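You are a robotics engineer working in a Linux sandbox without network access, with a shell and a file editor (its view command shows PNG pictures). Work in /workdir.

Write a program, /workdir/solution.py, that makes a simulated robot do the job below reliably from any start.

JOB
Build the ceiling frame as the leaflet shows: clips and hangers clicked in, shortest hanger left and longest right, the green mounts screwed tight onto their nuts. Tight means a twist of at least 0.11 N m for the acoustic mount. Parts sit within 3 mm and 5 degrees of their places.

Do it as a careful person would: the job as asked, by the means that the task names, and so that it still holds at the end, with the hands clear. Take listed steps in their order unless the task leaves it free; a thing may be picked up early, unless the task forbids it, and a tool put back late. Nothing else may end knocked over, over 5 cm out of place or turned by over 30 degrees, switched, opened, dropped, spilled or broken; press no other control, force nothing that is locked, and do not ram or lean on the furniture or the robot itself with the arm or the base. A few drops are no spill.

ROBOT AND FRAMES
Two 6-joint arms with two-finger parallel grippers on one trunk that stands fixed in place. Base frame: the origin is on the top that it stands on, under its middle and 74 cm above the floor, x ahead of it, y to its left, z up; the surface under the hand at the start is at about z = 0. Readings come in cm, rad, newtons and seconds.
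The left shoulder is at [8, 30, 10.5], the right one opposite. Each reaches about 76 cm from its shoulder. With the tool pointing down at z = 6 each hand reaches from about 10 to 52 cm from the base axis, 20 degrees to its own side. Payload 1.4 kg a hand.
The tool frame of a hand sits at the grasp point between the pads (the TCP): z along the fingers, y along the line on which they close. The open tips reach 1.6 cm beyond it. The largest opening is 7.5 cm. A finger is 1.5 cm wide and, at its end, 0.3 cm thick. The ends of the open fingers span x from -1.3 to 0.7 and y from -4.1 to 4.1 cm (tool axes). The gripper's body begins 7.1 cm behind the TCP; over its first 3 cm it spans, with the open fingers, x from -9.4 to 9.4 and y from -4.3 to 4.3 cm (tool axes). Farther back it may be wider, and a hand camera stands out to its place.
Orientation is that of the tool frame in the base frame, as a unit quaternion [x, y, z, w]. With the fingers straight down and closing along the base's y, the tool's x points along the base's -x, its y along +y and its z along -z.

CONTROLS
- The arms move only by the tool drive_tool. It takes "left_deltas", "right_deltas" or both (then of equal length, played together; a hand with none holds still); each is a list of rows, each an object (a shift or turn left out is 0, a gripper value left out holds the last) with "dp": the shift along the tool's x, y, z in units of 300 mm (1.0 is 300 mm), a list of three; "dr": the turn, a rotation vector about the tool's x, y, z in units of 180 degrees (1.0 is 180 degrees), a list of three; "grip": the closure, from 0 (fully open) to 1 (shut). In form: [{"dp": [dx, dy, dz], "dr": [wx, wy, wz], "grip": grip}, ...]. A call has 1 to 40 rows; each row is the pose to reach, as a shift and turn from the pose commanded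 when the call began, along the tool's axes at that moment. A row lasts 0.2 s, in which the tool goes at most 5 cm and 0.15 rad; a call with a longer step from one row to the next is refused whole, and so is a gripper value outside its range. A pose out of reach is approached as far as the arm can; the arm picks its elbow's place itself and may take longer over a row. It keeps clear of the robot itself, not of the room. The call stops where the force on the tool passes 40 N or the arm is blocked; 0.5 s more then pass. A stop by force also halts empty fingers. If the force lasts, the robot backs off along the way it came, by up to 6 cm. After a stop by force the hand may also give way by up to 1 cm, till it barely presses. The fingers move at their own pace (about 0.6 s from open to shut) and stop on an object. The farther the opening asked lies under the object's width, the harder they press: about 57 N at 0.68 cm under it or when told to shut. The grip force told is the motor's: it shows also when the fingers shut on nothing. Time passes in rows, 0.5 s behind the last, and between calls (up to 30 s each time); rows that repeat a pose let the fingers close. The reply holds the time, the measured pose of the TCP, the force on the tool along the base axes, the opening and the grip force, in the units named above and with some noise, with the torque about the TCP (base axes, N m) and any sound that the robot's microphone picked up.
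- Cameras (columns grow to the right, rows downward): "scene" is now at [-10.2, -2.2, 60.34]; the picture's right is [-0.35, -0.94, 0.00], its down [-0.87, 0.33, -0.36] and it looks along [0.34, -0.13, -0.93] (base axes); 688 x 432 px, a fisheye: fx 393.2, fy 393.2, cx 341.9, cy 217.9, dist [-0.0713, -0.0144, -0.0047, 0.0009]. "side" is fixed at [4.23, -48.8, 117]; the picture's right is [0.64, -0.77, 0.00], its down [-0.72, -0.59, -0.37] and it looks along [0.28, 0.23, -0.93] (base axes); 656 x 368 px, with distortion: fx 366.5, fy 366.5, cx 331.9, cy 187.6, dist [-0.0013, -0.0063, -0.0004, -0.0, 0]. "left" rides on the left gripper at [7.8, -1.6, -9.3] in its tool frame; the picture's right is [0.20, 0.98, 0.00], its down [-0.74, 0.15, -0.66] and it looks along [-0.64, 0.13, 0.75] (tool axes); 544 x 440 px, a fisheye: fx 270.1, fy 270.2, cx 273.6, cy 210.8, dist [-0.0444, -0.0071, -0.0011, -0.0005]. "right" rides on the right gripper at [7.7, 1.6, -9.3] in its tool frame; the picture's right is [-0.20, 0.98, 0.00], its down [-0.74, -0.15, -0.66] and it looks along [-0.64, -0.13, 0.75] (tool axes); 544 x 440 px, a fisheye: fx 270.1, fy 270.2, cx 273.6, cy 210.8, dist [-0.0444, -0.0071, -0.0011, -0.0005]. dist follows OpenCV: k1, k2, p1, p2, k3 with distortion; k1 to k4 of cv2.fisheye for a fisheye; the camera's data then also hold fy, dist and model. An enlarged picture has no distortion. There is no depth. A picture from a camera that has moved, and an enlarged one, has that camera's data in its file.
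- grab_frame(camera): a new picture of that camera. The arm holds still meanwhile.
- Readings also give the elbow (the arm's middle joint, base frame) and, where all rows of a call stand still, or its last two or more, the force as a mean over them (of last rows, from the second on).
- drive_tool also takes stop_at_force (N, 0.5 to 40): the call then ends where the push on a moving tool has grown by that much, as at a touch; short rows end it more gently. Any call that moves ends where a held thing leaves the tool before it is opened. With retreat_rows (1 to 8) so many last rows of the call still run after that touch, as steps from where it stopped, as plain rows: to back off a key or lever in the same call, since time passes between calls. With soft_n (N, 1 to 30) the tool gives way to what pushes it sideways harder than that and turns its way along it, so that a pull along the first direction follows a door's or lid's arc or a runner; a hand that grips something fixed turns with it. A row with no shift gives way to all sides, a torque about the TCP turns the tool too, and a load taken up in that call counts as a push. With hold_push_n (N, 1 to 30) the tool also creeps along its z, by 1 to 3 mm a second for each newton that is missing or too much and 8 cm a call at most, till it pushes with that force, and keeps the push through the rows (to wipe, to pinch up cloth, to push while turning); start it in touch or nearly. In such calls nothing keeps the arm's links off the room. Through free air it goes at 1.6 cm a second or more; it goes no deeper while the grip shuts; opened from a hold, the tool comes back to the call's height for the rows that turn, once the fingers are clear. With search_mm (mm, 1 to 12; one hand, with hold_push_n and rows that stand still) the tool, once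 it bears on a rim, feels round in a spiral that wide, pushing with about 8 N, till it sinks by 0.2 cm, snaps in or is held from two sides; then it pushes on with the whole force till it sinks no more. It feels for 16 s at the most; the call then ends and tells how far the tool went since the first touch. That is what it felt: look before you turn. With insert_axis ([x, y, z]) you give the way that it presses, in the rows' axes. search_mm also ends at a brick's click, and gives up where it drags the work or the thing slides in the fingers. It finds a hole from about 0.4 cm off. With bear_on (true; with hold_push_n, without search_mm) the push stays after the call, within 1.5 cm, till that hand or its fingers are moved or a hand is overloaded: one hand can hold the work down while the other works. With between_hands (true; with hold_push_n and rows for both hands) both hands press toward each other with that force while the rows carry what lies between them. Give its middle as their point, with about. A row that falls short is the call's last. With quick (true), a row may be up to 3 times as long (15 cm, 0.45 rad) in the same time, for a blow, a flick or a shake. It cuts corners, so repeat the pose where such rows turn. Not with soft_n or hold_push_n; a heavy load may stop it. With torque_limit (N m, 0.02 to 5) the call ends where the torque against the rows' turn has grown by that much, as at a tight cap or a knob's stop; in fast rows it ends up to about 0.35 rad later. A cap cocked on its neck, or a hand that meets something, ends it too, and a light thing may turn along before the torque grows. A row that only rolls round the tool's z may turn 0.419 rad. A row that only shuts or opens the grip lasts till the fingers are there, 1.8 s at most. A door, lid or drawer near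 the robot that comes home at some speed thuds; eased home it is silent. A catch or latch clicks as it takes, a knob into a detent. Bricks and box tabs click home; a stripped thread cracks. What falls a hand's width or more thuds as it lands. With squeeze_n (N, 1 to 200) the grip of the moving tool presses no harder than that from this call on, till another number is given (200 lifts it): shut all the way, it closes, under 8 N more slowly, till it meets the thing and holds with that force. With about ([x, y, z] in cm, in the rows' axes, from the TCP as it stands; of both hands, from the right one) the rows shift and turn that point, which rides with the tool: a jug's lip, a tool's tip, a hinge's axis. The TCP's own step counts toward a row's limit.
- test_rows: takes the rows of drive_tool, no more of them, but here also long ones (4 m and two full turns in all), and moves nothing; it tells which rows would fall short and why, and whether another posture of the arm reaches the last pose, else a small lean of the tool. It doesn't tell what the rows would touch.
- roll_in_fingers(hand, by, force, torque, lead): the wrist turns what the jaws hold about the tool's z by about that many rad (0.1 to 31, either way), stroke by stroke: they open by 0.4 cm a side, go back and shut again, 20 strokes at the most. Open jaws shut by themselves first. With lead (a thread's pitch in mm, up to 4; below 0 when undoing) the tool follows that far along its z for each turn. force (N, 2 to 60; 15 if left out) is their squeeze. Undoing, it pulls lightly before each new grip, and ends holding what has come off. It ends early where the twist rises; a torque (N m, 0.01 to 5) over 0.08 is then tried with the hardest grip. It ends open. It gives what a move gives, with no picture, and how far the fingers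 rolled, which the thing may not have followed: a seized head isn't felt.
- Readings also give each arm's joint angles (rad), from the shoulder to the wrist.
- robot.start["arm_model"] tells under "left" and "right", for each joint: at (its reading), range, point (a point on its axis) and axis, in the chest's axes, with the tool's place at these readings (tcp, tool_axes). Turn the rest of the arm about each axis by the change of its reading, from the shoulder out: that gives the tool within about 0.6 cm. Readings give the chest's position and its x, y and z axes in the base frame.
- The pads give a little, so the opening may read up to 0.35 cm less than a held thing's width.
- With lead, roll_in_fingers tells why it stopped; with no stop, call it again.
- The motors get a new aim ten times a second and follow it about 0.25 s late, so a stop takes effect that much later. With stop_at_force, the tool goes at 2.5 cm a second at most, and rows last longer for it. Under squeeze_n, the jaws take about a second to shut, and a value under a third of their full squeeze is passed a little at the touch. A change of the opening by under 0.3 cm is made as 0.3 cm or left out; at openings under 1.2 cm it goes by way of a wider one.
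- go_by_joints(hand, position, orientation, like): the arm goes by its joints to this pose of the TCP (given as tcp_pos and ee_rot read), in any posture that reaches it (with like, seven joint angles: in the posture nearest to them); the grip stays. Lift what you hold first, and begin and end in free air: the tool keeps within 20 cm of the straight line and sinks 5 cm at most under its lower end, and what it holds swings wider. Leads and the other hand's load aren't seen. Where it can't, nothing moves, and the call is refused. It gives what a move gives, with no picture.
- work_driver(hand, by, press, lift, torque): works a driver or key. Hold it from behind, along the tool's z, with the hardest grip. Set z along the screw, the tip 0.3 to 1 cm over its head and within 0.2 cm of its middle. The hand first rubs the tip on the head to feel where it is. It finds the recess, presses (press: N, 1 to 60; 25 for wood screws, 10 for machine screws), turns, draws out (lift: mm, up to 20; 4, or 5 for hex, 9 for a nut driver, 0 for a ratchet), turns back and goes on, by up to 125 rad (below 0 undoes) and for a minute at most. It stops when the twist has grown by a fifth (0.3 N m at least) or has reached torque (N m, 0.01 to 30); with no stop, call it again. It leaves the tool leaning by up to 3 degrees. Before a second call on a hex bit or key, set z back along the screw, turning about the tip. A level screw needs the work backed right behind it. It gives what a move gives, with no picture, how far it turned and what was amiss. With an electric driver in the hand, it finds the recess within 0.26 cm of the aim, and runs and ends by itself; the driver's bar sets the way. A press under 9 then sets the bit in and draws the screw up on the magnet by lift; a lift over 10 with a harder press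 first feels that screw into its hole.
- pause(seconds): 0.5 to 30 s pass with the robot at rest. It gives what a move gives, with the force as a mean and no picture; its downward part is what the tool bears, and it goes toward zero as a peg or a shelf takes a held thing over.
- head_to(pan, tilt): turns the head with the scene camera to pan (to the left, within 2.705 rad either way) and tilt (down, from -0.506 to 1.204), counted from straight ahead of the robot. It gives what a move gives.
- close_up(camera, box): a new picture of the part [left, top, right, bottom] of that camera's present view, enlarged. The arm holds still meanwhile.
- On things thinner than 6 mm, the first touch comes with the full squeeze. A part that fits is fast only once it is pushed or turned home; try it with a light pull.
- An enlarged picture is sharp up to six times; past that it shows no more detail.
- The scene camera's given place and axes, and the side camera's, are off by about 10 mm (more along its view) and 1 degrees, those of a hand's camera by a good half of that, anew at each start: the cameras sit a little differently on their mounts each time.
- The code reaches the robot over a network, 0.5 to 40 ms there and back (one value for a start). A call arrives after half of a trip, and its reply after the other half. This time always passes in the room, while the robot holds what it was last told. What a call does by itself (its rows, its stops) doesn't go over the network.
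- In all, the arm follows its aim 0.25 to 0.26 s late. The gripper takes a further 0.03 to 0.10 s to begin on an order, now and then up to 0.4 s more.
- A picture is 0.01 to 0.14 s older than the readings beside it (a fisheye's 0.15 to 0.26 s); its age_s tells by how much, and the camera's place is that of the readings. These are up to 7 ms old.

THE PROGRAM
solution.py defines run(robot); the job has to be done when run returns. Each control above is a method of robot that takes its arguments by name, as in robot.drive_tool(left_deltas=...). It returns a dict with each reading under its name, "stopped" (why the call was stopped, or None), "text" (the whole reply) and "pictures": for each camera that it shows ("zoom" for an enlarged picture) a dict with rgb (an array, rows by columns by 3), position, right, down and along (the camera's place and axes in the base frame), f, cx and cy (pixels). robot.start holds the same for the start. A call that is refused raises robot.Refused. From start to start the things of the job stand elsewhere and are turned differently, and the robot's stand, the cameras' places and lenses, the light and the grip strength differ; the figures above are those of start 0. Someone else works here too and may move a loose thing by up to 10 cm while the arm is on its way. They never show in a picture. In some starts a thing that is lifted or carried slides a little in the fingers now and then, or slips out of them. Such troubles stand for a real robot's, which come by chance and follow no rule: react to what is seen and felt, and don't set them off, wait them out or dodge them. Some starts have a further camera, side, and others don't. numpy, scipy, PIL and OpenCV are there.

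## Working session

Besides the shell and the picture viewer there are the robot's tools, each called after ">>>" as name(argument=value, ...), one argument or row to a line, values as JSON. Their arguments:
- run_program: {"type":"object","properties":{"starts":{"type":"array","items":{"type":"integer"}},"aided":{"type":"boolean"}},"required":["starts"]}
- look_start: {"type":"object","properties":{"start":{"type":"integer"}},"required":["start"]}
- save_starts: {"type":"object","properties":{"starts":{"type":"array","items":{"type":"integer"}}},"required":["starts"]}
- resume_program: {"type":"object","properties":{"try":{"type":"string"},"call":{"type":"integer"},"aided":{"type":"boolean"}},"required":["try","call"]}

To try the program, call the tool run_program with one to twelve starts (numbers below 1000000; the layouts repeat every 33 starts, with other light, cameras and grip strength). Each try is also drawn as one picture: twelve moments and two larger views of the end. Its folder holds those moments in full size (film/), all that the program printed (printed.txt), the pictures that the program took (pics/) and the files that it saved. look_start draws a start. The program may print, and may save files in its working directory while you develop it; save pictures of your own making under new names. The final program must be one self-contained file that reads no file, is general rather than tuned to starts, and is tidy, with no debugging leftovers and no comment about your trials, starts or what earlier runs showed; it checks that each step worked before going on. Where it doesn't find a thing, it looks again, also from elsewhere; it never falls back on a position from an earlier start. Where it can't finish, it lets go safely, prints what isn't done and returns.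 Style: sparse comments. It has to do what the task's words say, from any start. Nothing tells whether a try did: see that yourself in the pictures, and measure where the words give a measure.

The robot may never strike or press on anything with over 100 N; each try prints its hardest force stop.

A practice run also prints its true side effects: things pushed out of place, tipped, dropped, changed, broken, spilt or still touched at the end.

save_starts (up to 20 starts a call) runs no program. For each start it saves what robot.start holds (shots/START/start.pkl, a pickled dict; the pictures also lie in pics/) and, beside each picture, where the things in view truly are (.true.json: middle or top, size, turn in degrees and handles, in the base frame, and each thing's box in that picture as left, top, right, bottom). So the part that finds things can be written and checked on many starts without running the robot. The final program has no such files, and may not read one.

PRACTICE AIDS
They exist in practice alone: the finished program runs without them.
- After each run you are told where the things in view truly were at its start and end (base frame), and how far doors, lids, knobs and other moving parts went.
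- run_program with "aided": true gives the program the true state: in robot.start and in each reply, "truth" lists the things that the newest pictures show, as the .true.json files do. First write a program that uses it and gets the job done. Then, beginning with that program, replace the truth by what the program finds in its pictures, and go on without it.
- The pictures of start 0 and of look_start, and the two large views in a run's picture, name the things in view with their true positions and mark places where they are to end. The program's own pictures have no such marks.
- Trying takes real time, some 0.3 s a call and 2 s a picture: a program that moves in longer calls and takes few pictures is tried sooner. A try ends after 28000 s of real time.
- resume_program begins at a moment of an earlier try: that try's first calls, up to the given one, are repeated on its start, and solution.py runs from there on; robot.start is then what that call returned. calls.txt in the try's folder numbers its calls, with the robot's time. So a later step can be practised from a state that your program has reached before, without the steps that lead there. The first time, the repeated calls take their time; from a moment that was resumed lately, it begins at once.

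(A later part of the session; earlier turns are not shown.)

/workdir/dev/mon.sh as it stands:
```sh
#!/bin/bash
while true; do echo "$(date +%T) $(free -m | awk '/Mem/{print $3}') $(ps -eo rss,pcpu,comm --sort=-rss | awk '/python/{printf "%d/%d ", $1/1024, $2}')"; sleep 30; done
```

```bash
cd /workdir; cat src/60_planning.py src/70_job.py
```

```text
# ---------------------------------------------------------------- planning

BACK = shift(z=-4)


def off_body(arm, q, held=None):
    """How far the hand, with what it holds, keeps from the stand and from its own upper arm."""
    frames, balls = chain(arm.base, q), GUARD * (1, arm.side, 1, 1)
    if held:
        balls = np.vstack([balls, held.balls_in_hand()])
    middles = apply(frames[-1], balls[:, :3])
    offset, upper = middles - frames[1][..., None, :3, 3], frames[1][..., None, :3, 2]
    along = np.clip((offset * upper).sum(-1, keepdims=True), 0, 26.4)
    distance = np.minimum(np.linalg.norm(offset - along * upper, axis=-1) - 4.4, Obstacles(STAND).distance(middles))
    return (distance - balls[:, 3]).min(-1)


def clearance(arm, q, obstacles, opening, held=None):
    """The least distance between the arm, with what it holds, and anything else."""
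    middles, radii = arm.balls(q, opening, held)
    distance = np.minimum(middles[..., 2], obstacles.distance(middles))
    return np.minimum(off_body(arm, q, held), (distance - radii).min(-1))


def route(arm, goal, obstacles, opening, random):
    """Joint angles to pass through on a clear way to goal."""
    start = arm.q()
    ends = np.array([start, goal])
    room = clearance(arm, ends, obstacles, opening, arm.held)
    ends_at = arm.frames(ends)[-1][:, :3, 3]

    def clear(path, margin):
        q = between(path, 0.03)
        away = np.linalg.norm(arm.frames(q)[-1][:, None, :3, 3] - ends_at, axis=-1)
        wanted = np.minimum((room + away * margin / 10 - 0.2).min(1), margin)
        return all((clearance(arm, q[k::4], obstacles, opening, arm.held) >= wanted[k::4]).all()
                   for k in range(min(4, len(q))))

    for margin, wildness in itertools.product((2.0, 1.2), (0.0, 0.04, 0.08, 0.15, 0.3, 0.5, 0.8)):
        paths = []
        for _ in range(60 if wildness else 1):
            vias = start + np.outer((random.uniform(0, 0.35), random.uniform(0.65, 1)), goal - start)
            vias += wildness * (random.normal(size=6) * 0.5 + random.normal(size=(2, 6)) * 0.5
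                                + [0, -1.0, 0, -0.6, 0, 0]) * [0.5, 1, 1, 1, 0.5, 1]
            paths.append([start, *np.clip(vias, LOW + 0.03, HIGH - 0.03), goal])
        for path in sorted(paths, key=lambda path: np.abs(np.diff(path, axis=0)).sum()):
            if clear(path, margin):
                return path
    return None


def effort(arm, tools):
    """How awkward each tool pose is for the arm; infinite where it is out of reach or too near the table."""
    cost = np.full(tools.shape[:-2], np.inf)
    where = np.array(tools[..., 2, 2] < -0.3)
    v = arm.calibration.values
    q = joints(arm.base @ twist(v[:6]), tools[where]) - v[6:12]
    spare = np.minimum(room_in_joints(q), q[:, 2] - 0.17) - (0.015 if arm.held else 0.035)
    where[where.copy()] = spare > 0
    tools, q, spare = tools[where], q[spare > 0], spare[spare > 0]
    balls = hand_balls(5, arm.side)[[0, 1, 2, 3, -11, -10, -1, -9, -7, -6, -4]]
    low = (apply(tools, balls[:, :3])[..., 2] - balls[:, 3]).min(-1) < 0.1
    room, near = np.full(len(q), 9.0), ~low & (tools[:, 0, 3] < 30)
    if near.any():
        room[near] = off_body(arm, q[near] - v[12:18] * gravity_torques(q[near]))
    stretched = np.interp(q[:, 2], (0.2, 0.55, 0.8), (3, 0.5, 0))
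    cost[where] = (1.5 * (1 + tools[:, 2, 2]) + 0.02 / (spare + 0.02) + stretched
                   + 0.4 * np.maximum(3.5 - room, 0) ** 2 + np.where(low | (room < 0), np.inf, 0))
    return cost


def opening_for(arm, tools, width, obstacles):
    """The widest of a few openings with which the hand has room in these poses, or None."""
    for opening in np.minimum(width + np.array([2.2, 1.6, 1.1]), 7.5):
        if clearance(arm, arm.solve(np.array(tools)), obstacles, opening).min() > 0.1:
            return opening


class Hop:
    """One carry of a part: by which arm, in which grasp, to which pose, and that in a rest or at a place."""

    def __init__(self, cost, part, arm, grasp, pose, rest, place=None):
        self.cost, self.part, self.arm, self.grasp = cost, part, arm, grasp
        self.pose, self.rest, self.place = pose, rest, place


def free_spots(table, part, obstacles, random, room, rests=None):
    """Poses and rests on the table in which the part has room, many of them near where it is."""
    kind, spots = part.kind, []
    for rest in rests or (kind.all_rests if part.fallen() else kind.rests):
        poses = turn('z', random.integers(24, size=4000) * 15 * DEG)
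        poses[:, :2, 3] = random.uniform((8, -70), (56, 70), (4000, 2))
        poses[::4, :2, 3] = random.normal(part.middle()[:2], 9, (1000, 2))
        poses = poses @ rest @ random.choice(kind.alike, 4000)
        feet = apply(poses, kind.balls[:, :3]) * [1, 1, 0]
        free = table.on_top(feet, 8).all(1) & (obstacles.distance(feet).min(1) > room)
        spots += [(pose, rest, None) for pose in poses[free][:(150 if kind is MOUNT else 300 if part.fallen() else 700)]]
    return spots


def plan(table, arms, part, random, regrasps, price):
    """The first hop of the best way to bring a part to a place of its kind, by way of the table if need be."""
    kind, obstacles, places = part.kind, table.obstacles(but=[part]), table.places_for(part)
    stops = [(part.pose, part.rest, None)]
    stops += free_spots(table, part, obstacles, random, 4 - price / 3) if regrasps else []
    spots = len(stops)
    stops += [(table.jig @ place @ alike, None, place) for place in places for alike in kind.alike[:2]]
    grasps = [grasp for grasp in (kind.all_grasps if part.fallen() else kind.grasps) if grasp.price <= price]
    grasps += [part.grasp] * part.held()
    holds = np.array([grasp.pose for grasp in grasps])
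    holds[-1] = inv(part.in_hand) if part.held() else holds[-1]
    tools = np.array([stop[0] for stop in stops])[:, None] @ holds
    above = tools @ BACK
    above[1:spots] = shift(z=2) @ tools[1:spots] @ shift(z=-1)
    above[spots:] = shift(z=kind.entry + 1.5) @ tools[spots:]
    cost = np.array([effort(arm, tools) + effort(arm, above) for arm in arms]) + [grasp.price for grasp in grasps]
    cost[:, spots:] *= [2 if grasp.final else np.inf for grasp in grasps]
    cost[:, np.outer([stop[1] is not part.rest for stop in stops], [grasp.rough for grasp in grasps])] = np.inf
    for a, arm in enumerate(arms):
        cost[a] += arm.reluctance(tools)
    checked = set()
    if part.held():
        first = [arm.held is part for arm in arms].index(True), 0, len(grasps) - 1
        cost[:, 0], cost[first] = np.inf, 0
        checked.add(first)

    def passes(a, p, g):
        if (a, p, g) not in checked:
            checked.add((a, p, g))
            way = tools[p, g], tools[p, g] @ shift(z=-1), above[p, g]
            if not opening_for(arms[a], way, grasps[g].width - 0.3 * (p >= spots), obstacles):
                cost[a, p, g] = np.inf
        return np.isfinite(cost[a, p, g])

    for _ in range(600):
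        ahead = [np.r_[np.full(spots, np.inf), np.zeros(len(stops) - spots)]]
        for _ in range(1 + regrasps):
            holding = (cost + ahead[-1][:, None])[:, 1:].min(1)
            ahead.append(np.minimum(ahead[0], 2.5 + (cost + holding[:, None]).min((0, 2))))
        total, p, hops = ahead[-1][0], 0, []
        if not np.isfinite(total):
            return None
        for remaining in ahead[-2::-1]:
            if p < spots:
                then = cost + remaining[:, None]
                then[:, 0] = np.inf
                a, g = np.unravel_index((cost[:, p] + then.min(1)).argmin(), holding.shape)
                hops.append((a, g, p, then[a, :, g].argmin()))
                p = hops[-1][3]
        if all([passes(a, p, g) and passes(a, to, g) for a, g, p, to in hops]):
            a, g, _, to = hops[0]
            return Hop(total, part, arms[a], grasps[g], *stops[to])
    return None


def next_hop(table, arms, parts, random):
    """The best hop for any of the parts; simple ways are tried first."""
    hops = []
    for regrasps, price, fair in ((0, 0.8, 6.5), (2, 0.8, 12), (4, 4, 0)):
        hops += [hop for part in parts if (hop := plan(table, arms, part, random, regrasps, price))]
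        if any(hop.cost < fair for hop in hops):
            break
    return min(hops, key=lambda hop: hop.cost, default=None)


def snatch(table, arms, part, random, count=30000):
    """A first hop for a part that is hemmed in: the roomiest of many rough grasps from all sides."""
    kind, obstacles = part.kind, table.obstacles(but=[part])
    which = random.integers(len(kind.spans), size=count)
    cants, depths = random.uniform(-0.45, 0.45, count), random.uniform(0.2, 0.9, count)
    holds = (random.choice(kind.alike, count) @ np.array([span for span, _ in kind.spans])[which]
             @ turn('x', np.pi * random.integers(2, size=count)) @ turn('y', random.uniform(0, 2 * np.pi, count))
             @ turn('x', cants) @ twist(np.outer(depths - 1.6, (0, 0, 1, 0, 0, 0))))
    tools = part.pose @ holds
    hops = []
    for arm, (i, (_, width)) in itertools.product(arms, enumerate(kind.spans)):
        some = np.flatnonzero(which == i)
        cost = effort(arm, tools[some]) + effort(arm, tools[some] @ BACK) + arm.reluctance(tools[some])
        some, cost = some[np.isfinite(cost)], cost[np.isfinite(cost)]
        if len(some):
            balls = hand_balls(width + 1.1, arm.side)
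            own = (kind.shape.distance(apply(holds[some], balls[:, :3])) - balls[:, 3]).min(1)
            way = np.array([tools[some] @ shift(z=-back) for back in (0, 1, 2.5, 4)] + [shift(z=1.5) @ tools[some]])
            room = clearance(arm, arm.solve(way), obstacles, width + 1.1).min(0)
            cost += 4 * np.abs(cants[some]) - 2 * depths[some] + 1 / np.clip(room + 0.2, 1e-3, 1.5)
            hops += [Hop(c, part, arm, Grasp(holds[j], width, False, 2), part.pose, part.rest)
                     for c, j in zip(cost, some) if c < 99 and own[some == j] > 0]
    return min(hops, key=lambda hop: hop.cost, default=None)


def spot_aside(table, arm, random):
    """The handiest free pose and rest for the held part, or else those that it came from."""
    part, obstacles = arm.held, table.obstacles()
    as_found = [part.kind.rest(part.pose)] if part.grasp.rough else None
    spots = [(pose, part.rest if as_found else rest)
             for pose, rest, _ in free_spots(table, part, obstacles, random, 3, as_found)]
    tools = np.reshape([pose for pose, _ in spots], (-1, 4, 4)) @ inv(part.in_hand)
    above = shift(z=2) @ tools @ shift(z=-1)
    cost = effort(arm, tools) + effort(arm, above)
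    for i in np.argsort(cost)[:40]:
        if np.isfinite(cost[i]) and opening_for(arm, [tools[i], above[i]], part.width, obstacles):
            return spots[i]
    return part.pose, part.rest


def turning_range(arm, seat, obstacles):
    """The longest row of tool poses, clockwise, in which the arm can hold the mount that sits at seat."""
    best = []
    for lean in range(0, 49, 6):
        grasps = pinches((0, 0, 2.75), 3.8, range(180, -360, -6), [lean], 0.8)
        tools = shift(*seat[:3, 3]) @ np.array([grasp.pose for grasp in grasps])
        q = arm.solve(np.array([tools, shift(z=1.5) @ tools]))
        free = ((room_in_joints(q) > 0.04) & (q[..., 2] > 0.25)).all(0) & (clearance(arm, q[0], obstacles, 5) > 0.6)
        ends = np.flatnonzero(np.diff(np.r_[0, free, 0])).reshape(-1, 2)
        for first, last in ends:
            if last - first > 1.1 * len(best):
                best = tools[first:last]
    return best
# ---------------------------------------------------------------- finding things and getting about

class Worker:
    def __init__(self, robot):
        self.link = Link(robot)
        self.head = Head(self.link)
        self.arms = [Arm(self.link, name) for name in ('left', 'right')]
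        self.table = Table()
        self.random = np.random.default_rng(0)
        self.watched = self.aim_of_head = self.before = None

    def other(self, arm):
        return self.arms[self.arms[0] is arm]

    def withdraw(self, arm):
        """Backs the hand off: upward or, with empty fingers, along them if that is clearer."""
        ways = [(4, 0), (3, 0.5), (2, 0.5)] + ([] if arm.held else [(3, 1.5), (2, 3), (0.3, 4)])
        tools = np.array([[shift(z=up * t) @ arm.tool() @ shift(z=-back * t) for t in (0.2, 0.5, 1)]
                          for up, back in ways])
        q = arm.solve(tools)
        room = clearance(arm, q, self.table.obstacles(), arm.read('grip_width'), arm.held).sum(1)
        spare = np.minimum(room_in_joints(q), (q[..., 2] - 0.35) / 4).min(1)
        arm.go(tools[(room + 50 * np.minimum(spare, 0)).argmax(), -1], step=1.0)

    def travel(self, arm, goal, opening=None):
        obstacles = self.table.obstacles(arm=self.other(arm))
        widest = max(arm.read('grip_width'), opening or 0)
        if clearance(arm, arm.q(), obstacles, widest, arm.held) < 0.4:
            self.withdraw(arm)
        for _ in range(3):
            path = route(arm, goal, obstacles, widest, self.random)
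            if path is None:
                self.withdraw(arm)
            elif stopped := arm.follow(path, opening=opening)['stopped']:
                raise Trouble(f'the {arm.name} arm was stopped: {stopped}')
            elif gap(arm.read_tool(), chain(arm.base, goal)[-1])[0] < 2.0:
                return
        raise Trouble(f'the {arm.name} arm does not get through')

    def tucked(self, arm):
        """Folded up over the table, in line with the head's sight where parts may lie beyond."""
        outward = self.table.jig is not None and arm.side * self.table.jig[1, 3] > -12
        return np.array([(1.0 if outward else 0.3) * arm.side, -0.3, 1.8, 1.3, 0, 0])

    def park(self, arm):
        if np.abs(arm.q() - self.tucked(arm)).max() > 0.1:
            self.travel(arm, self.tucked(arm))

    def park_both(self):
        for arm in self.arms:
            self.park(arm)

    def arm_bodies(self):
        return [(arm.silhouette(), np.eye(4)) for arm in self.arms]

    def find_jig(self):
        table = self.table
        for arm in self.arms:
            arm.follow([arm.q(), self.tucked(arm)])
        for y in (0, 25, -25, 45, -45):
            look = self.head.look_at(36, y, 200)
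            scan = Scan(look.view, look.camera, (10, 65, y - 55, y + 55))
            for _, spot in scan.best(JIG, np.arange(-30, 31, 2) * DEG, 2):
                fit = look.find(JIG, spot, spread((1.5, 1.5, 0.02), (0.05, 0.05, 2)), self.arm_bodies(), 3)
                if fit.score > 0.45 and fit.count > 400:
                    table.jig = flat(*fit.world[:2, 3], heading(fit.world))
                    look.learn(fit, table.jig, FIXED)
                    look = self.head.look_at(table.jig[0, 3] + 25, table.jig[1, 3], 200)
                    self.learn_from_jig(look, self.arm_bodies())
                    behind = table.jig @ shift(17.2) @ turn('y', 32 * DEG)
                    table.leaflet = look.find(LEAFLET, behind, spread((0.5, 2, 0.5), 1.5), self.arm_bodies(), 4).world
                    return
        raise Trouble('the jig is not to be seen')

    def learn_from_jig(self, look, bodies=(), searches=1):
        fit = look.find(self.table.frame, self.table.jig, FIXED, bodies, searches)
        good = fit.score > 0.36 and fit.count > 150 and fit.surprise < 8
        if good:
            look.learn(fit, self.table.jig, FIXED)
        return fit if good else None

    def viewpoints(self, arm, aim, near, far, swing=15, along=(0, 0, -1)):
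        """Joint angles from which the hand camera sees aim past the fingers; those that look along first."""
        yaw, out, aside, roll = self.random.uniform((-swing, -50, -30, -115), (swing, 15, 30, 115), (1500, 4)).T * DEG
        bearing = np.arctan2(*(aim - arm.base[:3, 3])[1::-1])
        tools = turn('z', bearing + yaw) @ turn('y', out) @ turn('x', aside) @ turn('z', roll) @ DOWN
        cameras = tools @ arm.mount @ turn('x', 10 * DEG)
        tools[:, :3, 3] = aim - cameras[:, :3, 2] * self.random.uniform(near, far, (1500, 1)) - cameras[:, :3, 3]
        q = arm.solve(tools)
        good = (room_in_joints(q) > 0.12) & (q[:, 2] > 0.4) & (tools[:, 2, 3] > 8) & (cameras[:, 2, 2] < -0.5)
        q = q[good][np.argsort(-cameras[good, :3, 2] @ along)]
        return q[clearance(arm, q, self.table.obstacles(arm=self.other(arm)), 7.5) > 4] if len(q) else q

    def view(self, aim, near, far, along=(0, 0, -1)):
        """Takes a hand to where its camera looks at aim; returns the arm, or None if neither gets there."""
        nearer_first = sorted(self.arms, key=lambda arm: -arm.side * aim[1])
        for (swing, farther), arm in itertools.product(((15, 0), (150, 6)), nearer_first):
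            self.park(self.other(arm))
            q = self.viewpoints(arm, aim, near, far + farther, swing, along)[:20]
            if len(q):
                self.calibrate(arm)
                way = np.abs(q - arm.q()).sum(1)
                self.travel(arm, q[(way + 9 * (way < 0.7)).argmin()], 7.5)
                return arm

    def calibrate(self, arm):
        """Finds the hand camera's place from the fingers, and the arm's errors from views of the jig."""
        if arm.ready:
            return
        near = np.clip(apply(inv(self.table.jig), [arm.base[:3, 3]]), (0, -7, 2), (0, 7, 2))
        q = self.viewpoints(arm, apply(self.table.jig, near)[0], 24, 40)
        apart = np.abs(q - np.median(q, 0)).sum(1)
        apart, views, eyes = apart.max() - apart + 9, 0, []
        for _ in range(10):
            goal = q[apart.argmax()]
            apart = np.minimum(apart, np.abs(q - goal).sum(1))
            self.travel(arm, goal, 6.0)
            if eyes is not None:
                eyes = None if arm.find_fingers(eyes) else eyes
            look = arm.look(apply(self.table.jig, JIG.starts))
            views += self.learn_from_jig(look, searches=4 if views < 3 else 2) is not None
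            if views >= 5 and eyes is None:
                arm.ready = True
                return
        raise Trouble(f'the {arm.name} hand camera does not find its bearings')

    def missing(self):
        """The kinds of which fewer parts are known than the frame needs."""
        needed = [kind for step in STEPS for kind, _ in step]
        known = [part.kind for part in self.table.loose + self.table.fitted]
        return [kind for kind in dict.fromkeys(needed)
                if sum(k in kind.family for k in known) < sum(k in kind.family for k in needed)]

    def search(self, candidates, closer, arms=()):
        """Adds the missing parts among the candidates that a closer picture bears out."""
        table = self.table
        for first in candidates[:24]:
            if first.kind in self.missing() and not any(overlap(first, known) for known in table.loose):
                rivals = [part for part in candidates if part.kind in first.kind.family
                          and np.linalg.norm(part.middle() - first.middle()) < 2.5][:4]
                look = closer(first.middle() + (first.corners() - first.middle()) * 1.3)
                fits = [(fit.score, part) for part in rivals
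                        if (fit := recognise(look, part, [*arms, *table.bodies()], 0.3, 0.04))]
                for part in best_first(fits)[:1]:
                    if not any(overlap(part, known) for known in table.loose):
                        table.loose.append(part)

    def confirm(self):
        """Looks with the hand cameras at the parts that are vaguely known, and forgets what is not there."""
        table = self.table
        while vague := [part for part in table.loose if part.vague]:
            first = max(vague, key=lambda part: part.middle()[1])
            far = 24 if first.kind in CHANNELS else 18
            for _ in range(2):
                arm = self.view(first.middle(), far, far + 10)
                for part in vague if arm else ():
                    if part.vague and (part is first or arm.has_in_view(part)):
                        part.vague = not recognise(arm.look(part.corners(), 50), part, table.bodies(but=part), 0.6)
                if not first.vague:
                    break
            else:
                table.loose.remove(first)

    def watch(self, part):
        """Takes a picture of the way that a part is to go, against which it shows up should it fall."""
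        if part is not self.watched:
            self.park_both()
            self.watched, self.aim_of_head = part, (part.middle()[:2] + self.table.jig[:2, 3]) / 2
            self.before = self.head.look_at(*self.aim_of_head, 200)

    def examine(self, part, spot):
        """Looks at a spot from three sides; returns how well it shows the part, any way up, and in which pose."""
        size = part.kind.shape.radius
        corners = spot + (0.7 * size + 3) * np.array(list(itertools.product(SIDES, SIDES, (0.5, -0.5))))
        self.park_both()
        self.head.look_at(*spot[:2])
        looks = [self.head.zoom(corners)]
        looks[0].riders = looks[0].cover(self.arm_bodies())
        for side in SIDES:
            if arm := self.view(spot, 20 + size, 30 + size, (0.1, 0.35 * side, -0.93)):
                looks.append(arm.look(corners, 70))
        for look in looks:
            self.learn_from_jig(look)
        return find_fallen(looks, part.kind, spot, self.table.bodies(), self.random)

    def search_spots(self, part, spots, least):
        """Takes a missing part to be at that of the spots which shows it best."""
        best = least, None
        for spot in spots:
            if best[0] < 0.4:
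                best = max(best, self.examine(part, spot), key=score_of)
        if best[1] is not None:
            part.settle(best[1])
            part.lost = part.vague = False
            self.table.loose.append(part)

    def search_by_change(self, part):
        spots = []
        if part is self.watched:
            self.park_both()
            after = self.head.look_at(*self.aim_of_head, 200)
            spots = changed_spots(self.before, after, self.table, part, self.arm_bodies())
        self.search_spots(part, [*spots[:1], part.middle(), *spots[1:3]], 0.25)

    def search_by_hand(self, hunt):
        table = self.table
        aim, on_jig = hunt.next_aim()
        if on_jig:
            self.search_spots(hunt.part, [aim], 0.33)
        elif arm := self.view(aim, 24, 36):
            look = arm.look([aim], 150)
            hunt.rule_out(look, table.bodies(), 42, 0.15)
            self.search(spot_parts(look, table, self.missing(), table.bodies(), hunt.part is not None, aim),
                        lambda points: arm.look(points, 50))
            self.confirm()

    def search_by_head(self, hunt, tiles):
        table = self.table
        self.park_both()
        for tile in tiles:
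            if self.missing():
                look, arms = self.head.look_at(*tile), self.arm_bodies()
                if len(self.head.calibration.poses) < 6:
                    self.learn_from_jig(look, arms)
                hunt.rule_out(look, arms + table.bodies(), 100, 0.3)
                self.search(spot_parts(look, table, self.missing(), arms + table.bodies(), hunt.part is not None),
                            self.head.zoom, arms)
        self.confirm()

    def survey(self, lost=None):
        """Looks over the table for all missing parts, or for a lost one from its last place outward."""
        hunt, (x, y) = Hunt(self.table, lost), self.table.jig[:2, 3]
        tiles = [(x - 8, y)] + [(u, y + v) for v in (22, 48, -22, -48) for u in (18, 50)]
        if lost:
            near = lost.middle()[:2]
            tiles = [near] + sorted(tiles, key=lambda tile: np.linalg.norm(tile - near))
        for number in range(30):
            if not (lost.kind in self.missing() if lost else self.missing()):
                return
            if lost and number % 10 == 0:
                attempt(self.search_by_change, lost)
            elif number == (4 if lost else 0):
                attempt(self.search_by_head, hunt, tiles)
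            else:
                attempt(self.search_by_hand, hunt)
```

```bash
cd /workdir; cat src/80_skills.py; cat dev/debug.py exp/drop.py dev/t_exam.py
```

```text
# ---------------------------------------------------------------- handling

PATIENCE = 36
TIGHT = 0.5  # N m as read; well over what is asked plus the wrist's own friction

# Ways in for a part's lower end: outward, up, tilt in degrees
CLIP_WAY = [(0.35, 3.6, 6), (0.35, 3.5, 12), (0.35, 3.0, 12), (0.35, 2.6, 12), (0.35, 2.35, 12), (0, 2.35, 12),
            (-0.3, 2.35, 12), (-0.6, 2.35, 12), (-0.6, 2.35, 12), (-0.6, 2.25, 8), (-0.6, 2.1, 4),
            (-0.6, 1.9, 0), (-0.5, 1.5, 0), (-0.2, 1.1, 0), (0, 0.7, 0), (0, 0.4, 0)]
CHANNEL_WAY = [(-0.3, 1.7, 2), (-0.5, 1.6, 4), (-0.5, 1.6, 4), (-0.5, 1.2, 4), (-0.5, 0.8, 4), (-0.5, 0.45, 4),
               (-0.5, 0.45, 4), (-0.1, 0.45, 4), (0.3, 0.45, 4), (0.75, 0.45, 4), (0.75, 0.45, 4), (0.75, 0.45, 2.6),
               (0.75, 0.4, 1.3), (0.75, 0.3, 0), (0.75, 0.3, 0), (0.35, 0.3, 0), (0, 0.3, 0)]


class Builder(Worker):
    def __init__(self, robot):
        super().__init__(robot)
        self.patience, self.lost = PATIENCE, {}

    def sight(self, arm, part):
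        """Finds a loose part with the hand camera; returns its pose as the arm has to aim at it."""
        look, bodies = arm.look(part.corners(), 70), self.table.bodies(but=part)
        slides = np.linspace(-10, 10, 9) if part.kind in CHANNELS else ()
        fits = [look.find(part.kind.shape, part.pose @ shift(x), part.doubt(far, 7 * far), bodies, searches)
                for x, far, searches in [(0, 0.4, 1), (0, 1.1, 3)] + [(x, 1.1, 1) for x in slides]]
        fit = max(fits, key=lambda fit: fit.score + 0.03 * (fit is fits[0]) + 0.01 * fit.proof * (len(slides) > 0))
        if fit.score < 0.31 or fit.count < 60 or fit.proof < (-4 if len(slides) else -18):
            raise Lost(part)
        part.lay(fit.world)
        part.vague = False
        return look.seen(fit)

    def look_at_held(self, arm, points=()):
        """Measures how the part sits in the fingers, in a picture that also takes in points."""
        part = arm.held
        look = arm.look(np.vstack([part.corners(arm.tool() @ part.in_hand), *points]), 70)
        fits, doubt = [], spread((0.25, 0.06, 0.25), (0.4 if part.kind in CHANNELS else 1.5, 3, 1.5))
        for widening in (1, 12):
            fits.append(look.view.locate(part.kind.shape, inv(arm.eye()) @ part.in_hand,
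                                         moved(doubt * widening, inv(part.in_hand)), look.riders, 2 + widening // 4))
            if fits[0].score > 0.48:
                break
        fit = fits[-1] if fits[-1].score > fits[0].score + 0.04 else fits[0]
        if fit.score < 0.33:
            part.grasp = Grasp(part.grasp.pose, part.grasp.width, False, 2)
            raise Trouble(f'the {part.kind.name} is not seen in the fingers')
        part.in_hand = arm.eye() @ fit.pose
        look.riders.append((part.kind.shape, fit.pose, 0.1))
        return look

    def pick(self, arm, part, grasp):
        kind, tool = part.kind, part.pose @ grasp.pose
        opening = opening_for(arm, [tool, tool @ shift(z=-1), tool @ BACK], grasp.width, self.table.obstacles([part]))
        opening = opening or grasp.width + 1.1
        self.travel(arm, arm.solve(tool @ BACK), opening)
        for back in (2, 0):
            seen = self.sight(arm, part)
            if np.greater(gap(tool, part.pose @ grasp.pose), (1.0, 8)).any():
                return
            there = arm.reach(seen @ grasp.pose @ shift(z=-back), step=0.7, within=0.15 + back / 10)
        if not there:
            raise Trouble(f'the fingers do not get to the {kind.name}')
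        tool = arm.tool()
        width = arm.grip(0, squeeze_n=200)
        if width < 0.3 or abs(width - grasp.width + 0.1) > (1.5 if grasp.rough else 0.35):
            arm.grip(opening)
            raise Lost(part)
        part.in_hand, part.grasp, part.width, arm.held = inv(tool) @ seen, grasp, width, part
        part.in_hand[1, 3] -= apply(part.in_hand, [grasp.pose[:3, 3]])[0, 1]
        self.withdraw(arm)
        if not grasp.rough:
            self.look_at_held(arm)

    def let_go(self, arm, more):
        part = arm.release()
        arm.grip(min(arm.read('grip_width') + more, 7.5))
        part.vague = True
        self.withdraw(arm)

    def put_down(self, arm, pose, rest):
        part = arm.held
        self.travel(arm, arm.solve(shift(z=2) @ pose @ inv(part.in_hand) @ shift(z=-1)))
        if not part.grasp.rough:
            self.look_at_held(arm)
        goal = pose @ inv(part.in_hand)
        arm.reach(shift(z=1.2) @ goal, within=0.5)
        arm.go(shift(z=0.6) @ goal, step=0.4)
        met = arm.feel_down(2.2)
        log('DOWN', met, (arm.tool() - goal)[:3, 3])
        part.rest, part.lost = rest, rest is None
        self.let_go(arm, 2.2)
        part.lay(part.pose)

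    def find_frame(self, look):
        fit = look.find(self.table.frame, self.table.jig, FIXED, (), 2)
        if fit.score < 0.3 and fit.count > 60:
            raise Trouble('the jig is not seen from the hand')
        look.learn(fit, self.table.jig, FIXED)
        return fit.pose

    def aim(self, arm, place):
        """The tool pose, as the arm has to aim, that has the held part at its place in the jig."""
        part, table = arm.held, self.table
        look = self.look_at_held(arm, [part.corners(table.jig @ place)])
        frame = self.find_frame(look)
        if part.kind is MOUNT:
            hanger = min(table.fitted, key=lambda other: gap(other.place, place)[0] + 99 * (other.kind not in HANGERS))
            fit = look.view.locate(hanger.kind.shape, frame @ hanger.place, spread((0.15, 0.08, 0.04), 0.5), look.riders)
            frame = fit.pose @ inv(hanger.place) if fit.score > 0.4 else frame
        goal = look.camera @ frame @ place @ inv(part.in_hand)
        if not np.isfinite(effort(arm, goal)):
            raise Trouble(f'the {part.kind.name} cannot be fitted as it is held')
        return goal

    def line_up(self, arm, place):
        """Brings the held part to just over its place; returns the tool pose that has it home."""
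        part, entry = arm.held, arm.held.kind.entry
        self.travel(arm, arm.solve(shift(z=entry + 1.5) @ self.table.jig @ place @ inv(part.in_hand)))
        goal = self.aim(arm, place)
        for _ in range(4):
            arm.reach(shift(z=entry + 0.5) @ goal, step=0.7, within=0.07)
            goal = self.aim(arm, place)
            off = (arm.tool() @ part.in_hand - goal @ part.in_hand)[:3, 3]
            log('LINEUP', off, untwist(arm.tool() @ inv(goal))[3:] / DEG)
            if np.hypot(*off[:2]) < 0.15 and gap(arm.tool(), goal)[1] < 1.5:
                break
        return goal

    def hook_in(self, arm, goal, end, way):
        """Tilts the held part, lays its lower end against what it fits to, and rights it there."""
        held = arm.held.in_hand
        ways = [np.array([goal @ held @ shift(s * (end + out), 0, up) @ turn('y', s * tilt * DEG)
                          @ shift(-s * end) @ inv(held) for out, up, tilt in way]) for s in SIDES]
        arm.trace(max(ways, key=lambda tools: min(room_in_joints(arm.solve(tools)).min(), 0.1)
                      + 0.01 * self.random.random()))

    def press_home(self, arm, snaps):
        """Pushes harder and harder till one more snap is heard."""
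        q, force = arm.q(), 0
        while self.link.snaps == snaps and force < 42:
            force += 6
            if arm.push(q, force - 6, force)['stopped']:
                break
        else:
            arm.push(q, force, 0)
        log('PRESS', force, self.link.snaps > snaps)
        if self.link.snaps == snaps:
            raise Trouble(f'the {arm.held.kind.name} does not click in')

    def inspect(self, arm, part, place):
        """Checks that a part lies at its place; where it does not, notes how it lies."""
        table, home = self.table, self.table.jig @ place
        look = arm.look(part.corners(home), 90)
        riders = list(look.riders)
        look.riders.append((part.kind.shape, inv(look.camera) @ home, 0.1))
        frame = self.find_frame(look)
        fit = look.view.locate(part.kind.shape, frame @ place, spread(0.3, 2), riders + [(table.frame, frame, 0)], 3)
        log('INSPECT', part.kind.name, '%.2f' % fit.score, fit.count, deg(untwist(inv(frame @ place) @ fit.pose)))
        if fit.score < 0.33:
            raise Lost(part)
        part.pose = table.jig @ inv(frame) @ fit.pose
        ends = [(s * part.kind.shape.high[0], 0, 1) for s in SIDES]
        if np.abs(apply(inv(home) @ part.pose, ends) - ends)[:, 1:].max() > 0.55:
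            raise Trouble(f'the {part.kind.name} does not lie in its place')

    def seat(self, arm, turned):
        """Lowers the held part into its place and clicks it in if it clicks."""
        kind, snaps = arm.held.kind, self.link.snaps
        goal = self.line_up(arm, turned)
        if kind is CLIP:
            self.hook_in(arm, goal, 2.45, CLIP_WAY)
        elif kind in CHANNELS:
            self.hook_in(arm, goal, kind.shape.high[0], CHANNEL_WAY)
        else:
            arm.go(shift(z=1.1 if kind is MOUNT else 0.6) @ goal, step=0.3)
        arm.feel_down(2.0)
        log('SEATED', (arm.tool() - goal)[:3, 3])
        if kind is MOUNT and (arm.tool() - goal)[2, 3] > 0.7:
            arm.feel_round(goal)
            log('SEARCHED', (arm.tool() - goal)[:3, 3])
        if (arm.tool() - goal)[2, 3] > (0.7 if kind is MOUNT else 0.45) and self.link.snaps == snaps:
            raise Trouble(f'the {kind.name} does not go in')
        if kind is CLIP or kind in HANGERS:
            self.press_home(arm, snaps)

    def fit(self, arm, pose, place):
        """Puts the held part into a place, which it is to fill in this pose."""
        part, turned = arm.held, inv(self.table.jig) @ pose
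        try:
            self.seat(arm, turned)
        except Trouble as trouble:
            if part.kind is MOUNT and isinstance(trouble, Blocked):
                part.tried += [other for _, other in STEPS[-1] if other[2, 3] <= place[2, 3]]
            if arm.held:
                self.withdraw(arm)
            raise
        part.rest = None
        self.let_go(arm, 1.0)
        if part.kind in CHANNELS:
            self.inspect(arm, part, turned)
        self.table.fit_in(part, place)

    def find_on_rod(self, arm, part):
        """The axis of a mount as the arm has to aim at it, and the mount's height over its nut."""
        look = arm.look(part.corners(), 110)
        seat = self.find_frame(look) @ part.place
        fit = look.view.locate(MOUNT.shape, seat @ shift(z=0.2), spread(0.15, (0.3, 0.3, 0.01)), look.riders)
        if fit.score < 0.3:
            raise Trouble('the mount is not seen on its rod')
        log('MOUNT', arm.name, '%.2f' % fit.score, (inv(seat) @ fit.pose)[:3, 3], 'eye', inv(seat)[:3, 3])
        return shift(*look.seen(fit)[:3, 3]), (inv(seat) @ fit.pose)[2, 3]

    def tighten(self, arm, axis):
        """Turns on in small steps; tells whether the twist got high enough."""
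        for _ in range(20):
            arm.trace([axis @ turn('z', -1.5 * DEG) @ inv(axis) @ arm.tool()] * 4)
            if arm.read('wrist_torque')[2] > TIGHT:
                return True
        return False

    def screw_down(self, part):
        """Turns a mount down its rod, stroke by stroke, till it is tight or is found not to be on the thread."""
        table = self.table
        tools, arm = max(((turning_range(arm, part.pose, table.obstacles([part])), arm) for arm in self.arms),
                         key=lambda pair: len(pair[0]))
        if len(tools) < 6:
            raise Trouble('there is no room to turn the mount')
        self.prepare(arm)
        self.travel(arm, arm.solve(shift(z=1.5) @ tools[0] @ shift(z=-1.5)), 5.6)
        axis, height = self.find_on_rod(arm, part)
        shorter = any(place[2, 3] < part.place[2, 3] for _, place in table.undone())
        if height < 0.24 and shorter and not part.turned and not any(place is part.place for place in part.tried):
            return table.take_out(part)
        tools = shift(*(axis - part.pose)[:3, 3] - (0, 0, 0.15)) @ tools
        arm.reach(tools[0], step=0.7, within=0.2)
        stiff, stiff_strokes = False, 0
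        while not part.fast and part.turned < 7 * 360 and stiff_strokes < 8:
            if abs(arm.grip(0, squeeze_n=40 if stiff else 16) - 3.7) > 0.3:
                break
            if stiff:
                part.fast, stiff = self.tighten(arm, axis), False
                stiff_strokes += 1
            else:
                stiff = bool(arm.trace([*tools[1:], tools[-1]], torque_limit=0.15)['stopped'])
            at = gap(tools, arm.tool())[1].argmin()
            part.turned += 6 * at + 1
            arm.grip(4.9)
            if not part.fast:
                arm.trace([*tools[at::-1], tools[0]])
        log('TURNED', part.turned, part.fast)
        arm.grip(5.6, squeeze_n=200)
        self.withdraw(arm)
        if not part.fast:
            if part.turned >= 7 * 360:
                table.take_out(part)
            raise Trouble('the mount does not get tight')

    def prepare(self, arm):
        """Clears the way for an arm and calibrates it; tells whether plans made for it before still hold."""
        ready = arm.ready
        self.park(self.other(arm))
        self.calibrate(arm)
        return ready

    def recount(self, kind):
        """Looks anew at the parts like one that is lacking, and then for it."""
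        self.patience -= PATIENCE // 3
        for part in self.table.loose:
            part.vague |= part.kind in kind.family
        self.confirm()
        self.survey(self.lost.get(kind))

    def advance(self):
        """Does the next thing that the frame needs."""
        table = self.table
        for part in table.loose:
            if part.lost:
                table.loose.remove(part)
                self.lost[part.kind] = part
                return self.survey(part)
        for part in table.fitted:
            if not part.fast:
                return self.screw_down(part)
        kind = table.undone()[0][0]
        holder = next((arm for arm in self.arms if arm.held), None)
        parts = [holder.held] if holder else [part for part in table.loose if part.kind is kind]
        if not parts:
            return self.recount(kind)
        parts = [part for part in parts if part.rest is None] or parts
        hop = next_hop(table, self.arms, parts, self.random)
        if hop is None and holder:
            return self.put_down(holder, *spot_aside(table, holder, self.random))
        hop = hop or snatch(table, self.arms, parts[0], self.random)
        log('HOP', describe(hop))
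        if hop is None:
            parts[0].lost = True
            self.patience -= PATIENCE // 6
            raise Trouble(f'no way is found to take the {kind.name}')
        self.watch(hop.part)
        try:
            if hop.place is not None and holder:
                self.fit(holder, hop.pose, hop.place)
            elif holder:
                self.put_down(holder, hop.pose, hop.rest)
            elif self.prepare(hop.arm):
                self.pick(hop.arm, hop.part, hop.grasp)
        except Trouble:
            hop.arm.failed.append((hop.pose if holder else hop.part.pose) @ hop.grasp.pose)
            raise

    def finish(self):
        """Sets down what is still held and takes the hands clear."""
        for arm in self.arms:
            if arm.held:
                attempt(self.put_down, arm, *spot_aside(self.table, arm, self.random))
            attempt(self.park, arm)

    def build(self):
        self.find_jig()
        attempt(self.survey)
        while (left := len(self.table.undone())) and self.patience > 0:
            attempt(self.advance)
            self.patience = PATIENCE if len(self.table.undone()) < left else self.patience - 1
        self.finish()


def attempt(action, *arguments):
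    try:
        action(*arguments)
    except Trouble as trouble:
        print('Setback:', trouble)


def run(robot):
    builder = Builder(robot)
    attempt(builder.build)
    undone = [kind.name for kind, _ in builder.table.undone()]
    print('Not done: ' + ', '.join(undone) if undone else 'The ceiling frame is built.')
# ---- development hooks (never part of the final program)
import pickle, sys, time, traceback
np.set_printoptions(precision=2, suppress=True, linewidth=200)
LOG = open('log.txt', 'w'); FITS = []; META = {}; STATE = {'n': 0, 'clock': 0, 'truth': None}
_print = print
def log(*a):
    _print('%4d %6.1f' % (STATE['n'], STATE['clock']), *a, file=LOG); LOG.flush()
def deg(x): return np.r_[x[:3], x[3:] / DEG]
def name_of(shape):
    for k in [LONG, SHORT, CLIP, MOUNT] + HANGERS:
        if k.shape is shape: return k.name
    return 'leaflet' if shape is LEAFLET else 'frame' if len(shape.solids) > 30 else 'other%d' % len(shape.solids)
_call = Link.__call__
def call(self, name, **k):
    STATE['n'] += 1
    r = _call(self, name, **k); STATE['clock'] = r.get('clock', STATE['clock'])
    if 'truth' in r: STATE['truth'] = r['truth']
    if name not in ('close_up', 'head_to', 'pause'):
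        h = k.get('hand') or ('left' if 'left_deltas' in k else 'right'); opts = {a: b for a, b in k.items() if 'deltas' not in a}
        extra = [l for l in r['text'].split('\n') if l.strip() and not l.startswith(('clock', 'left_', 'right_', 'chest', 'head', 'truth')) and 'joints allow' not in l and not (l.startswith('stops so far') and len(l) < 20)]
        log(' .', name[:5], h[0], len(k.get(h + '_deltas', ())), opts or '', np.array(r[h + '_tcp_pos']), 'F', np.array(r[h + '_wrist_force']), 'M', np.array(r[h + '_wrist_torque']), 'w', r[h + '_grip_width'], r[h + '_finger_force'], ' | '.join(extra)[:400])
    return r
Link.__call__ = call
_picture = Link.picture
def picture(self, camera, *a, **k):
    v = _picture(self, camera, *a, **k); v.n = STATE['n']; v.cam = camera
    cv2.imwrite('p%d.jpg' % v.n, v.rgb[..., ::-1], [1, 97]); META[v.n] = (v.f, v.centre, v.given); return v
Link.picture = picture
_locate = View.locate
def locate(self, shape, prior, cov, cover=(), searches=2):
    f = _locate(self, shape, prior, cov, cover, searches); who = sys._getframe(2).f_code.co_name
    if who != 'spot_parts':
        log(' fit', self.cam, 'pic', self.n, name_of(shape), 's %.2f %.2f n %d p %.0f sur %.1f' % (f.score, f.plain, f.count, f.proof, f.surprise), deg(untwist(inv(prior) @ f.pose)))
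        FITS.append((self.n, name_of(shape), f.score, self.outline(shape, f.pose, cover, 3)[1].astype('f2'), prior, cov, f.pose, f.information, [(c[0].solids if len(c[0].solids) < 30 else len(c[0].solids), c[1], c[2]) for c in cover] if self.cam != 'scene' else None))
    return f
View.locate = locate
def traced(cls, *names):
    for n in names:
        def wrap(fn, n=n):
            def g(self, *a, **k):
                log('>', n, *[getattr(x, 'name', None) or getattr(getattr(x, 'kind', None), 'name', '') for x in a])
                try: return fn(self, *a, **k)
                except Trouble as e: log('! trouble in', n, e); raise
            return g
        if hasattr(cls, n): setattr(cls, n, wrap(getattr(cls, n)))
traced(Worker, 'find_jig', 'survey', 'search_by_hand', 'search_by_head')
def dump(w=None):
    pickle.dump(FITS, open('fits.pkl', 'wb')); pickle.dump(META, open('meta.pkl', 'wb'))

traced(Builder, 'pick', 'put_down', 'fit', 'screw_down')
def describe(hop):
    if hop is None: return 'none'
    T = hop.pose @ hop.grasp.pose; P = hop.part.pose @ hop.grasp.pose
    return '%s %s %s lean %.0f to %s lean %.0f w %.1f%s %s cost %.1f' % (hop.part.kind.name, hop.arm.name, hop.part.middle().round(1), np.arccos(-P[2, 2].clip(-1, 1)) / DEG, T[:3, 3].round(1), np.arccos(-T[2, 2].clip(-1, 1)) / DEG, hop.grasp.width, ' rough' * hop.grasp.rough, 'PLACE' if hop.place is not None else 'spot', hop.cost)
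def print(*a, **k):
    log('PRINT', *a); _print('%d:' % STATE['n'], *a, **k)
_advance = Builder.advance
def advance(self):
    self.link('pause', seconds=0.5); checkpoint(self); _advance(self)
Builder.advance = advance
_survey = Worker.survey
def survey(self, *a):
    _survey(self, *a); log('KNOWN', ' '.join('%s(%.0f,%.0f)' % (p.kind.name[0] + p.kind.name.split()[-1][:2], *p.middle()[:2]) for p in self.table.loose), 'missing', [k.name for k in self.missing()])
Worker.survey = survey
_run = run
def run(robot):
    t0 = time.time()
    try: _run(robot)
    except Exception: _print('\n'.join(l[:160] for l in traceback.format_exc(limit=-4).split('\n') if '~~' not in l and '^^' not in l))
    finally: dump(); _print('real %.0f s, cpu %.0f s' % (time.time() - t0, time.process_time()))
KINDS = [LONG, SHORT, CLIP, MOUNT] + HANGERS
def shared(w):
    return [w.link, JIG] + KINDS + [r for k in KINDS for r in k.rests] + [p for s in STEPS for _, p in s] + [w.head.calibration.model] + w.arms + [Part, Table, Shape, Hop, Grasp, JIG.telltale] + [r for k in KINDS for r in k.all_rests[len(k.rests):]]
def checkpoint(w, **more):
    S = shared(w)
    class P(pickle.Pickler):
        def persistent_id(self, o): return next((i for i, x in enumerate(S) if x is o), None)
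    cal = lambda c: {k: v for k, v in c.__dict__.items() if k != 'model'}
    with open('cp_%d.pkl' % STATE['n'], 'wb') as f:
        P(f).dump(dict(table=w.table, head=cal(w.head.calibration), arms=[({k: v for k, v in a.__dict__.items() if k != 'calibration'}, cal(a.calibration)) for a in w.arms], more=more, lenses={k: {**v, 'rgb': v['rgb'].shape} for k, v in w.link.start['pictures'].items()}))
def restore(robot, folder, n):
    class R:
        start = pickle.load(open('/workdir/shots/0/start.pkl', 'rb')); Refused = robot.Refused
    w = Builder(R); S = shared(w)
    class U(pickle.Unpickler):
        def persistent_load(self, i): return S[i]
    d = U(open('/workdir/runs/%s/cp_%d.pkl' % (folder, n), 'rb')).load()
    w.table = d['table']; w.head.calibration.__dict__.update(d['head'])
    for a, (own, cal) in zip(w.arms, d['arms']): a.__dict__.update(own); a.calibration.__dict__.update(cal)
    w.link.robot = robot; w.link.start = {'pictures': {k: {**v, 'rgb': np.zeros(v['rgb']) if isinstance(v['rgb'], tuple) else v['rgb']} for k, v in d['lenses'].items()}}; STATE['n'] = n
    w.link.readings = robot.start
    return w, d['more']
def truth_of(name):
    return [(t['centre'], t.get('yaw'), t.get('tilt')) for t in STATE['truth'] or [] if name in t['name']]
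def pack(look):
    v = look.view
    return dict(rgb=v.rgb, f=v.f, centre=v.centre, given=v.given, camera=look.camera, cov=look.cov, riders=[(r[0].solids, r[1], r[2]) for r in look.riders])
_find_fallen = find_fallen
def find_fallen(looks, kind, around, bodies, random):
    w = sys._getframe(1).f_locals['self']; checkpoint(w); View.locate = _locate
    try: score, pose = _find_fallen(looks, kind, around, bodies, random)
    finally: View.locate = locate
    back = inv(w.table.jig); mid = apply(pose, [kind.shape.middle])[0]
    truth = [(apply(back, [t['centre']])[0].round(0).tolist(), t['tilt']) for t in STATE['truth'] or [] if kind.name.split()[-1] in t['name'] and np.linalg.norm(t['centre'] - around) < 12]
    log('EXAM', kind.name, 'around', apply(back, [around])[0].round(0), 'score %.2f' % score, 'at', apply(back, [mid])[0].round(1), 'tilt %.0f' % (np.arccos(pose[2, 2].clip(-1, 1)) / DEG), truth)
    pickle.dump(dict(kind=kind.name, around=around, score=score, pose=pose, looks=[pack(l) for l in looks], before=[], after=[]), open('drop_%d.pkl' % STATE['n'], 'wb'))
    return score, pose
traced(Worker, 'search_by_change')
# practice only: lets a held part fall over the jig, to exercise the recovery
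import os as _os
DROP = {'rng': np.random.default_rng(int(time.time() * 1e6 + _os.getpid()) % 1000000), 'done': {}}
CHANCE = {'long channel': 0.3, 'clip': 0.3, 'short hanger': 0.45, 'mount': 0.4}
MOST = {'long channel': 1, 'clip': 1, 'short hanger': 1, 'mount': 2}
_drive = Arm.drive
def drive(self, poses, opening=None, origin=None, **options):
    if self.held and opening is None and origin is None and not options and sys._getframe(1).f_code.co_name == 'follow':
        name = self.held.kind.family[0].name
        at = apply(inv(DROP['w'].table.jig), poses[:40, :3, 3])
        over = np.flatnonzero((np.abs(at[:, :2]) < (15, 19)).all(1))
        if len(over) and DROP['done'].get(name, 0) < MOST[name] and DROP['rng'].random() < CHANCE[name]:
            DROP['done'][name] = DROP['done'].get(name, 0) + 1
            _drive(self, poses[:DROP['rng'].choice(over) + 1])
            print('INJECTED', self.held.kind.name, apply(inv(DROP['w'].table.jig), [self.tool()[:3, 3]])[0].round(0))
            held, self.held = self.held, None
            self.grip(7.5); self.link('pause', seconds=1.0); self.held = held
            return _drive(self, np.array([self.read_tool()] * 2), 0)
    return _drive(self, poses, opening, origin, **options)
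Arm.drive = drive
def _run(robot):
    builder = DROP['w'] = Builder(robot)
    attempt(builder.build)
    undone = [kind.name for kind, _ in builder.table.undone()]
    print('Not done: ' + ', '.join(undone) if undone else 'The ceiling frame is built.')
# t_exam.py run:n,n,... [redo]  draws saved (or recomputed) results of examine
exec(open('/workdir/dev/drops.py').read())
ims=[]; redo=len(sys.argv)>2
for spec in sys.argv[1].split():
  run,ns=spec.split(':')
  for n in ns.split(','):
    d=sample('/workdir/runs/%s/drop_%s.pkl'%(run,n)); w=d['w']; kind=d['kind']; View.locate=_locate
    looks=d['looks'][:3]; t=time.time(); around=d['around'] if 'around' in d else d['spot']+(-1.6,.8,0)
    sc,pose=_find_fallen(looks,kind,around,w.table.bodies(),np.random.default_rng(0)) if redo else (d['score'],d['pose'])
    mid=apply(inv(w.table.jig)@pose,[kind.shape.middle])[0]
    print(kind.name,'t %.0f'%(time.time()-t),'score %.2f'%sc,'at',mid.round(1),'tilt %.0f'%(np.arccos(pose[2,2].clip(-1,1))/DEG),'was %.2f'%d.get('score',0))
    for l in looks:
        im=draw(l.view,kind.shape,inv(l.camera)@pose,l.cover(w.table.bodies()),step=2)
        if redo and sys.argv[2]=='e':
            uv=l.view.edge_pixels()[0]; im[uv[:,1],uv[:,0]]=(255,0,0)
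        ims.append(cv2.resize(im,(520,520) if len(sys.argv[1].split(','))<3 else (270,270),interpolation=cv2.INTER_AREA))
show(ims,3 if len(sys.argv[1].split(','))<3 else 6,1)
```

```bash
cd /workdir; cat dev/drops.py dev/env.py dev/t_fall.py dev/ed.py dev/lg.sh; nproc; free -g; ls runs | tail -30; ps aux | grep -c mon.sh
```

```text
exec(open('/workdir/dev/sim.py').read())
import os
def unpack(p):
    G=p['given']; v=View(dict(rgb=p['rgb'],f=p['f'],cx=p['centre'][0],cy=p['centre'][1],position=G[:3,3],right=G[:3,0],down=G[:3,1],along=G[:3,2]))
    l=Look.__new__(Look); l.view=v; l.camera=p['camera']; l.cov=p['cov']; l.riders=[(Shape(r[0]),r[1],r[2]) for r in p['riders']]; return l
def samples(*pats):
    out=[]
    for pat in pats: out+=sorted(glob.glob('/workdir/runs/%s/drop_*.pkl'%pat),key=lambda f:(f.split('/')[3],int(f.split('_')[-1][:-4])))
    return out
KIND={k.name:k for k in [LONG,SHORT,CLIP,MOUNT]+HANGERS}
def sample(f,world=True):
    d=pickle.load(open(f,'rb')); n=int(f.split('_')[-1][:-4]); d['tag']='%s:%d'%(f.split('/')[3].replace('_start','/'),n)
    for k in ('before','after','looks'): d[k]=[unpack(p) for p in d[k]]
    d['kind']=KIND[d['kind']]
    if world: d['w']=resume(f.split('/')[3],n)[0]
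    return d
import sys,json,glob,pickle,time; sys.path.insert(0,'/workdir/dev')
for _f in sorted(glob.glob('/workdir/src/*.py')): exec(compile(open(_f).read(),_f,'exec'))
from u import load,pin,save
from mont import mont
np.set_printoptions(precision=2,suppress=True,linewidth=170)
def draw(view,shape,T,cover=(),im=None,sc=1,col=(0,255,0),step=3):
    if im is None: im=cv2.resize(view.rgb,None,fx=sc,fy=sc,interpolation=cv2.INTER_CUBIC)
    _,uv,_=view.outline(shape,T,cover,step)
    for u in (uv+.5)*sc-.5: im[int(round(u[1])),int(round(u[0]))]=col
    return im
def show(ims,cols=3,sc=1,out='/workdir/out/m.png'): mont([np.ascontiguousarray(i[...,::-1]) for i in ims],cols,out,sc)
def deg(x): return np.r_[x[:3],x[3:]/DEG]
exec(open('/workdir/dev/drops.py').read())
ims=[]; files=samples(*sys.argv[1].split(','))
for i in eval(sys.argv[2]):
  for off in eval(sys.argv[3]):
    if i>=len(files): break
    d=sample(files[i]); w=d['w']; kind=d['kind']; View.locate=_locate
    around=d['spot']+(-1.6,.8,0)+np.array(off)
    t=time.time(); looks=d['looks'][:3]
    sc,pose,fits=find_fallen(looks,kind,around,w.table.bodies(),np.random.default_rng(0)); mid=apply(pose,[kind.shape.middle])[0]
    p=Part(kind,None,pose); p.settle(pose)
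    print(i,d['tag'],kind.name,'| t %.0f'%(time.time()-t),'err',(mid-d['spot']).round(1),'tilt %.0f'%(np.arccos(pose[2,2])/DEG),[t['tilt'] for t in d['truth']],'%.2f'%sc,[float(round(f.score,2)) for f in fits],p.rest is not None)
    for l,f in list(zip(looks,fits))[:2]: ims.append(cv2.resize(draw(l.view,kind.shape,f.pose,l.cover(w.table.bodies()),step=2),(400,400),interpolation=cv2.INTER_AREA))
show(ims,4,1)
def sub(f,a,b):
    import glob
    f=glob.glob('/workdir/src/%s*.py'%f)[0]
    s=open(f).read(); assert s.count(a)==1,(f,a,s.count(a)); open(f,'w').write(s.replace(a,b))
#!/bin/bash
# lg.sh run from to [grep -v pattern] [width]
awk -v a=$2 -v b=$3 '$1>=a && $1<=b' /workdir/runs/$1/log.txt | grep -v "${4:- fit [lrs]}" | sed 's/ M \[[^]]*\]//; s/[a-z]* hand out of reach, approached as far as the arm can/OOR/; s/  */ /g' | cut -c1-${5:-170}
2
               total        used        free      shared  buff/cache   available
Mem:               3           0           3           0           0           3
Swap:              0           0           0
037_start44
037_start46
037_start6
038_start1
038_start14
038_start29
038_start41
038_start5
038_start6
038_start7
038_start9
039_start41
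040_start41
040_start6
041_start7
042_start37
042_start43
042_start48
042_start49
042_start50
042_start53
042_start54
042_start55
042_start57
042_start58
042_start74
042_start79
043_start55
044_start18
044_start23
2
```

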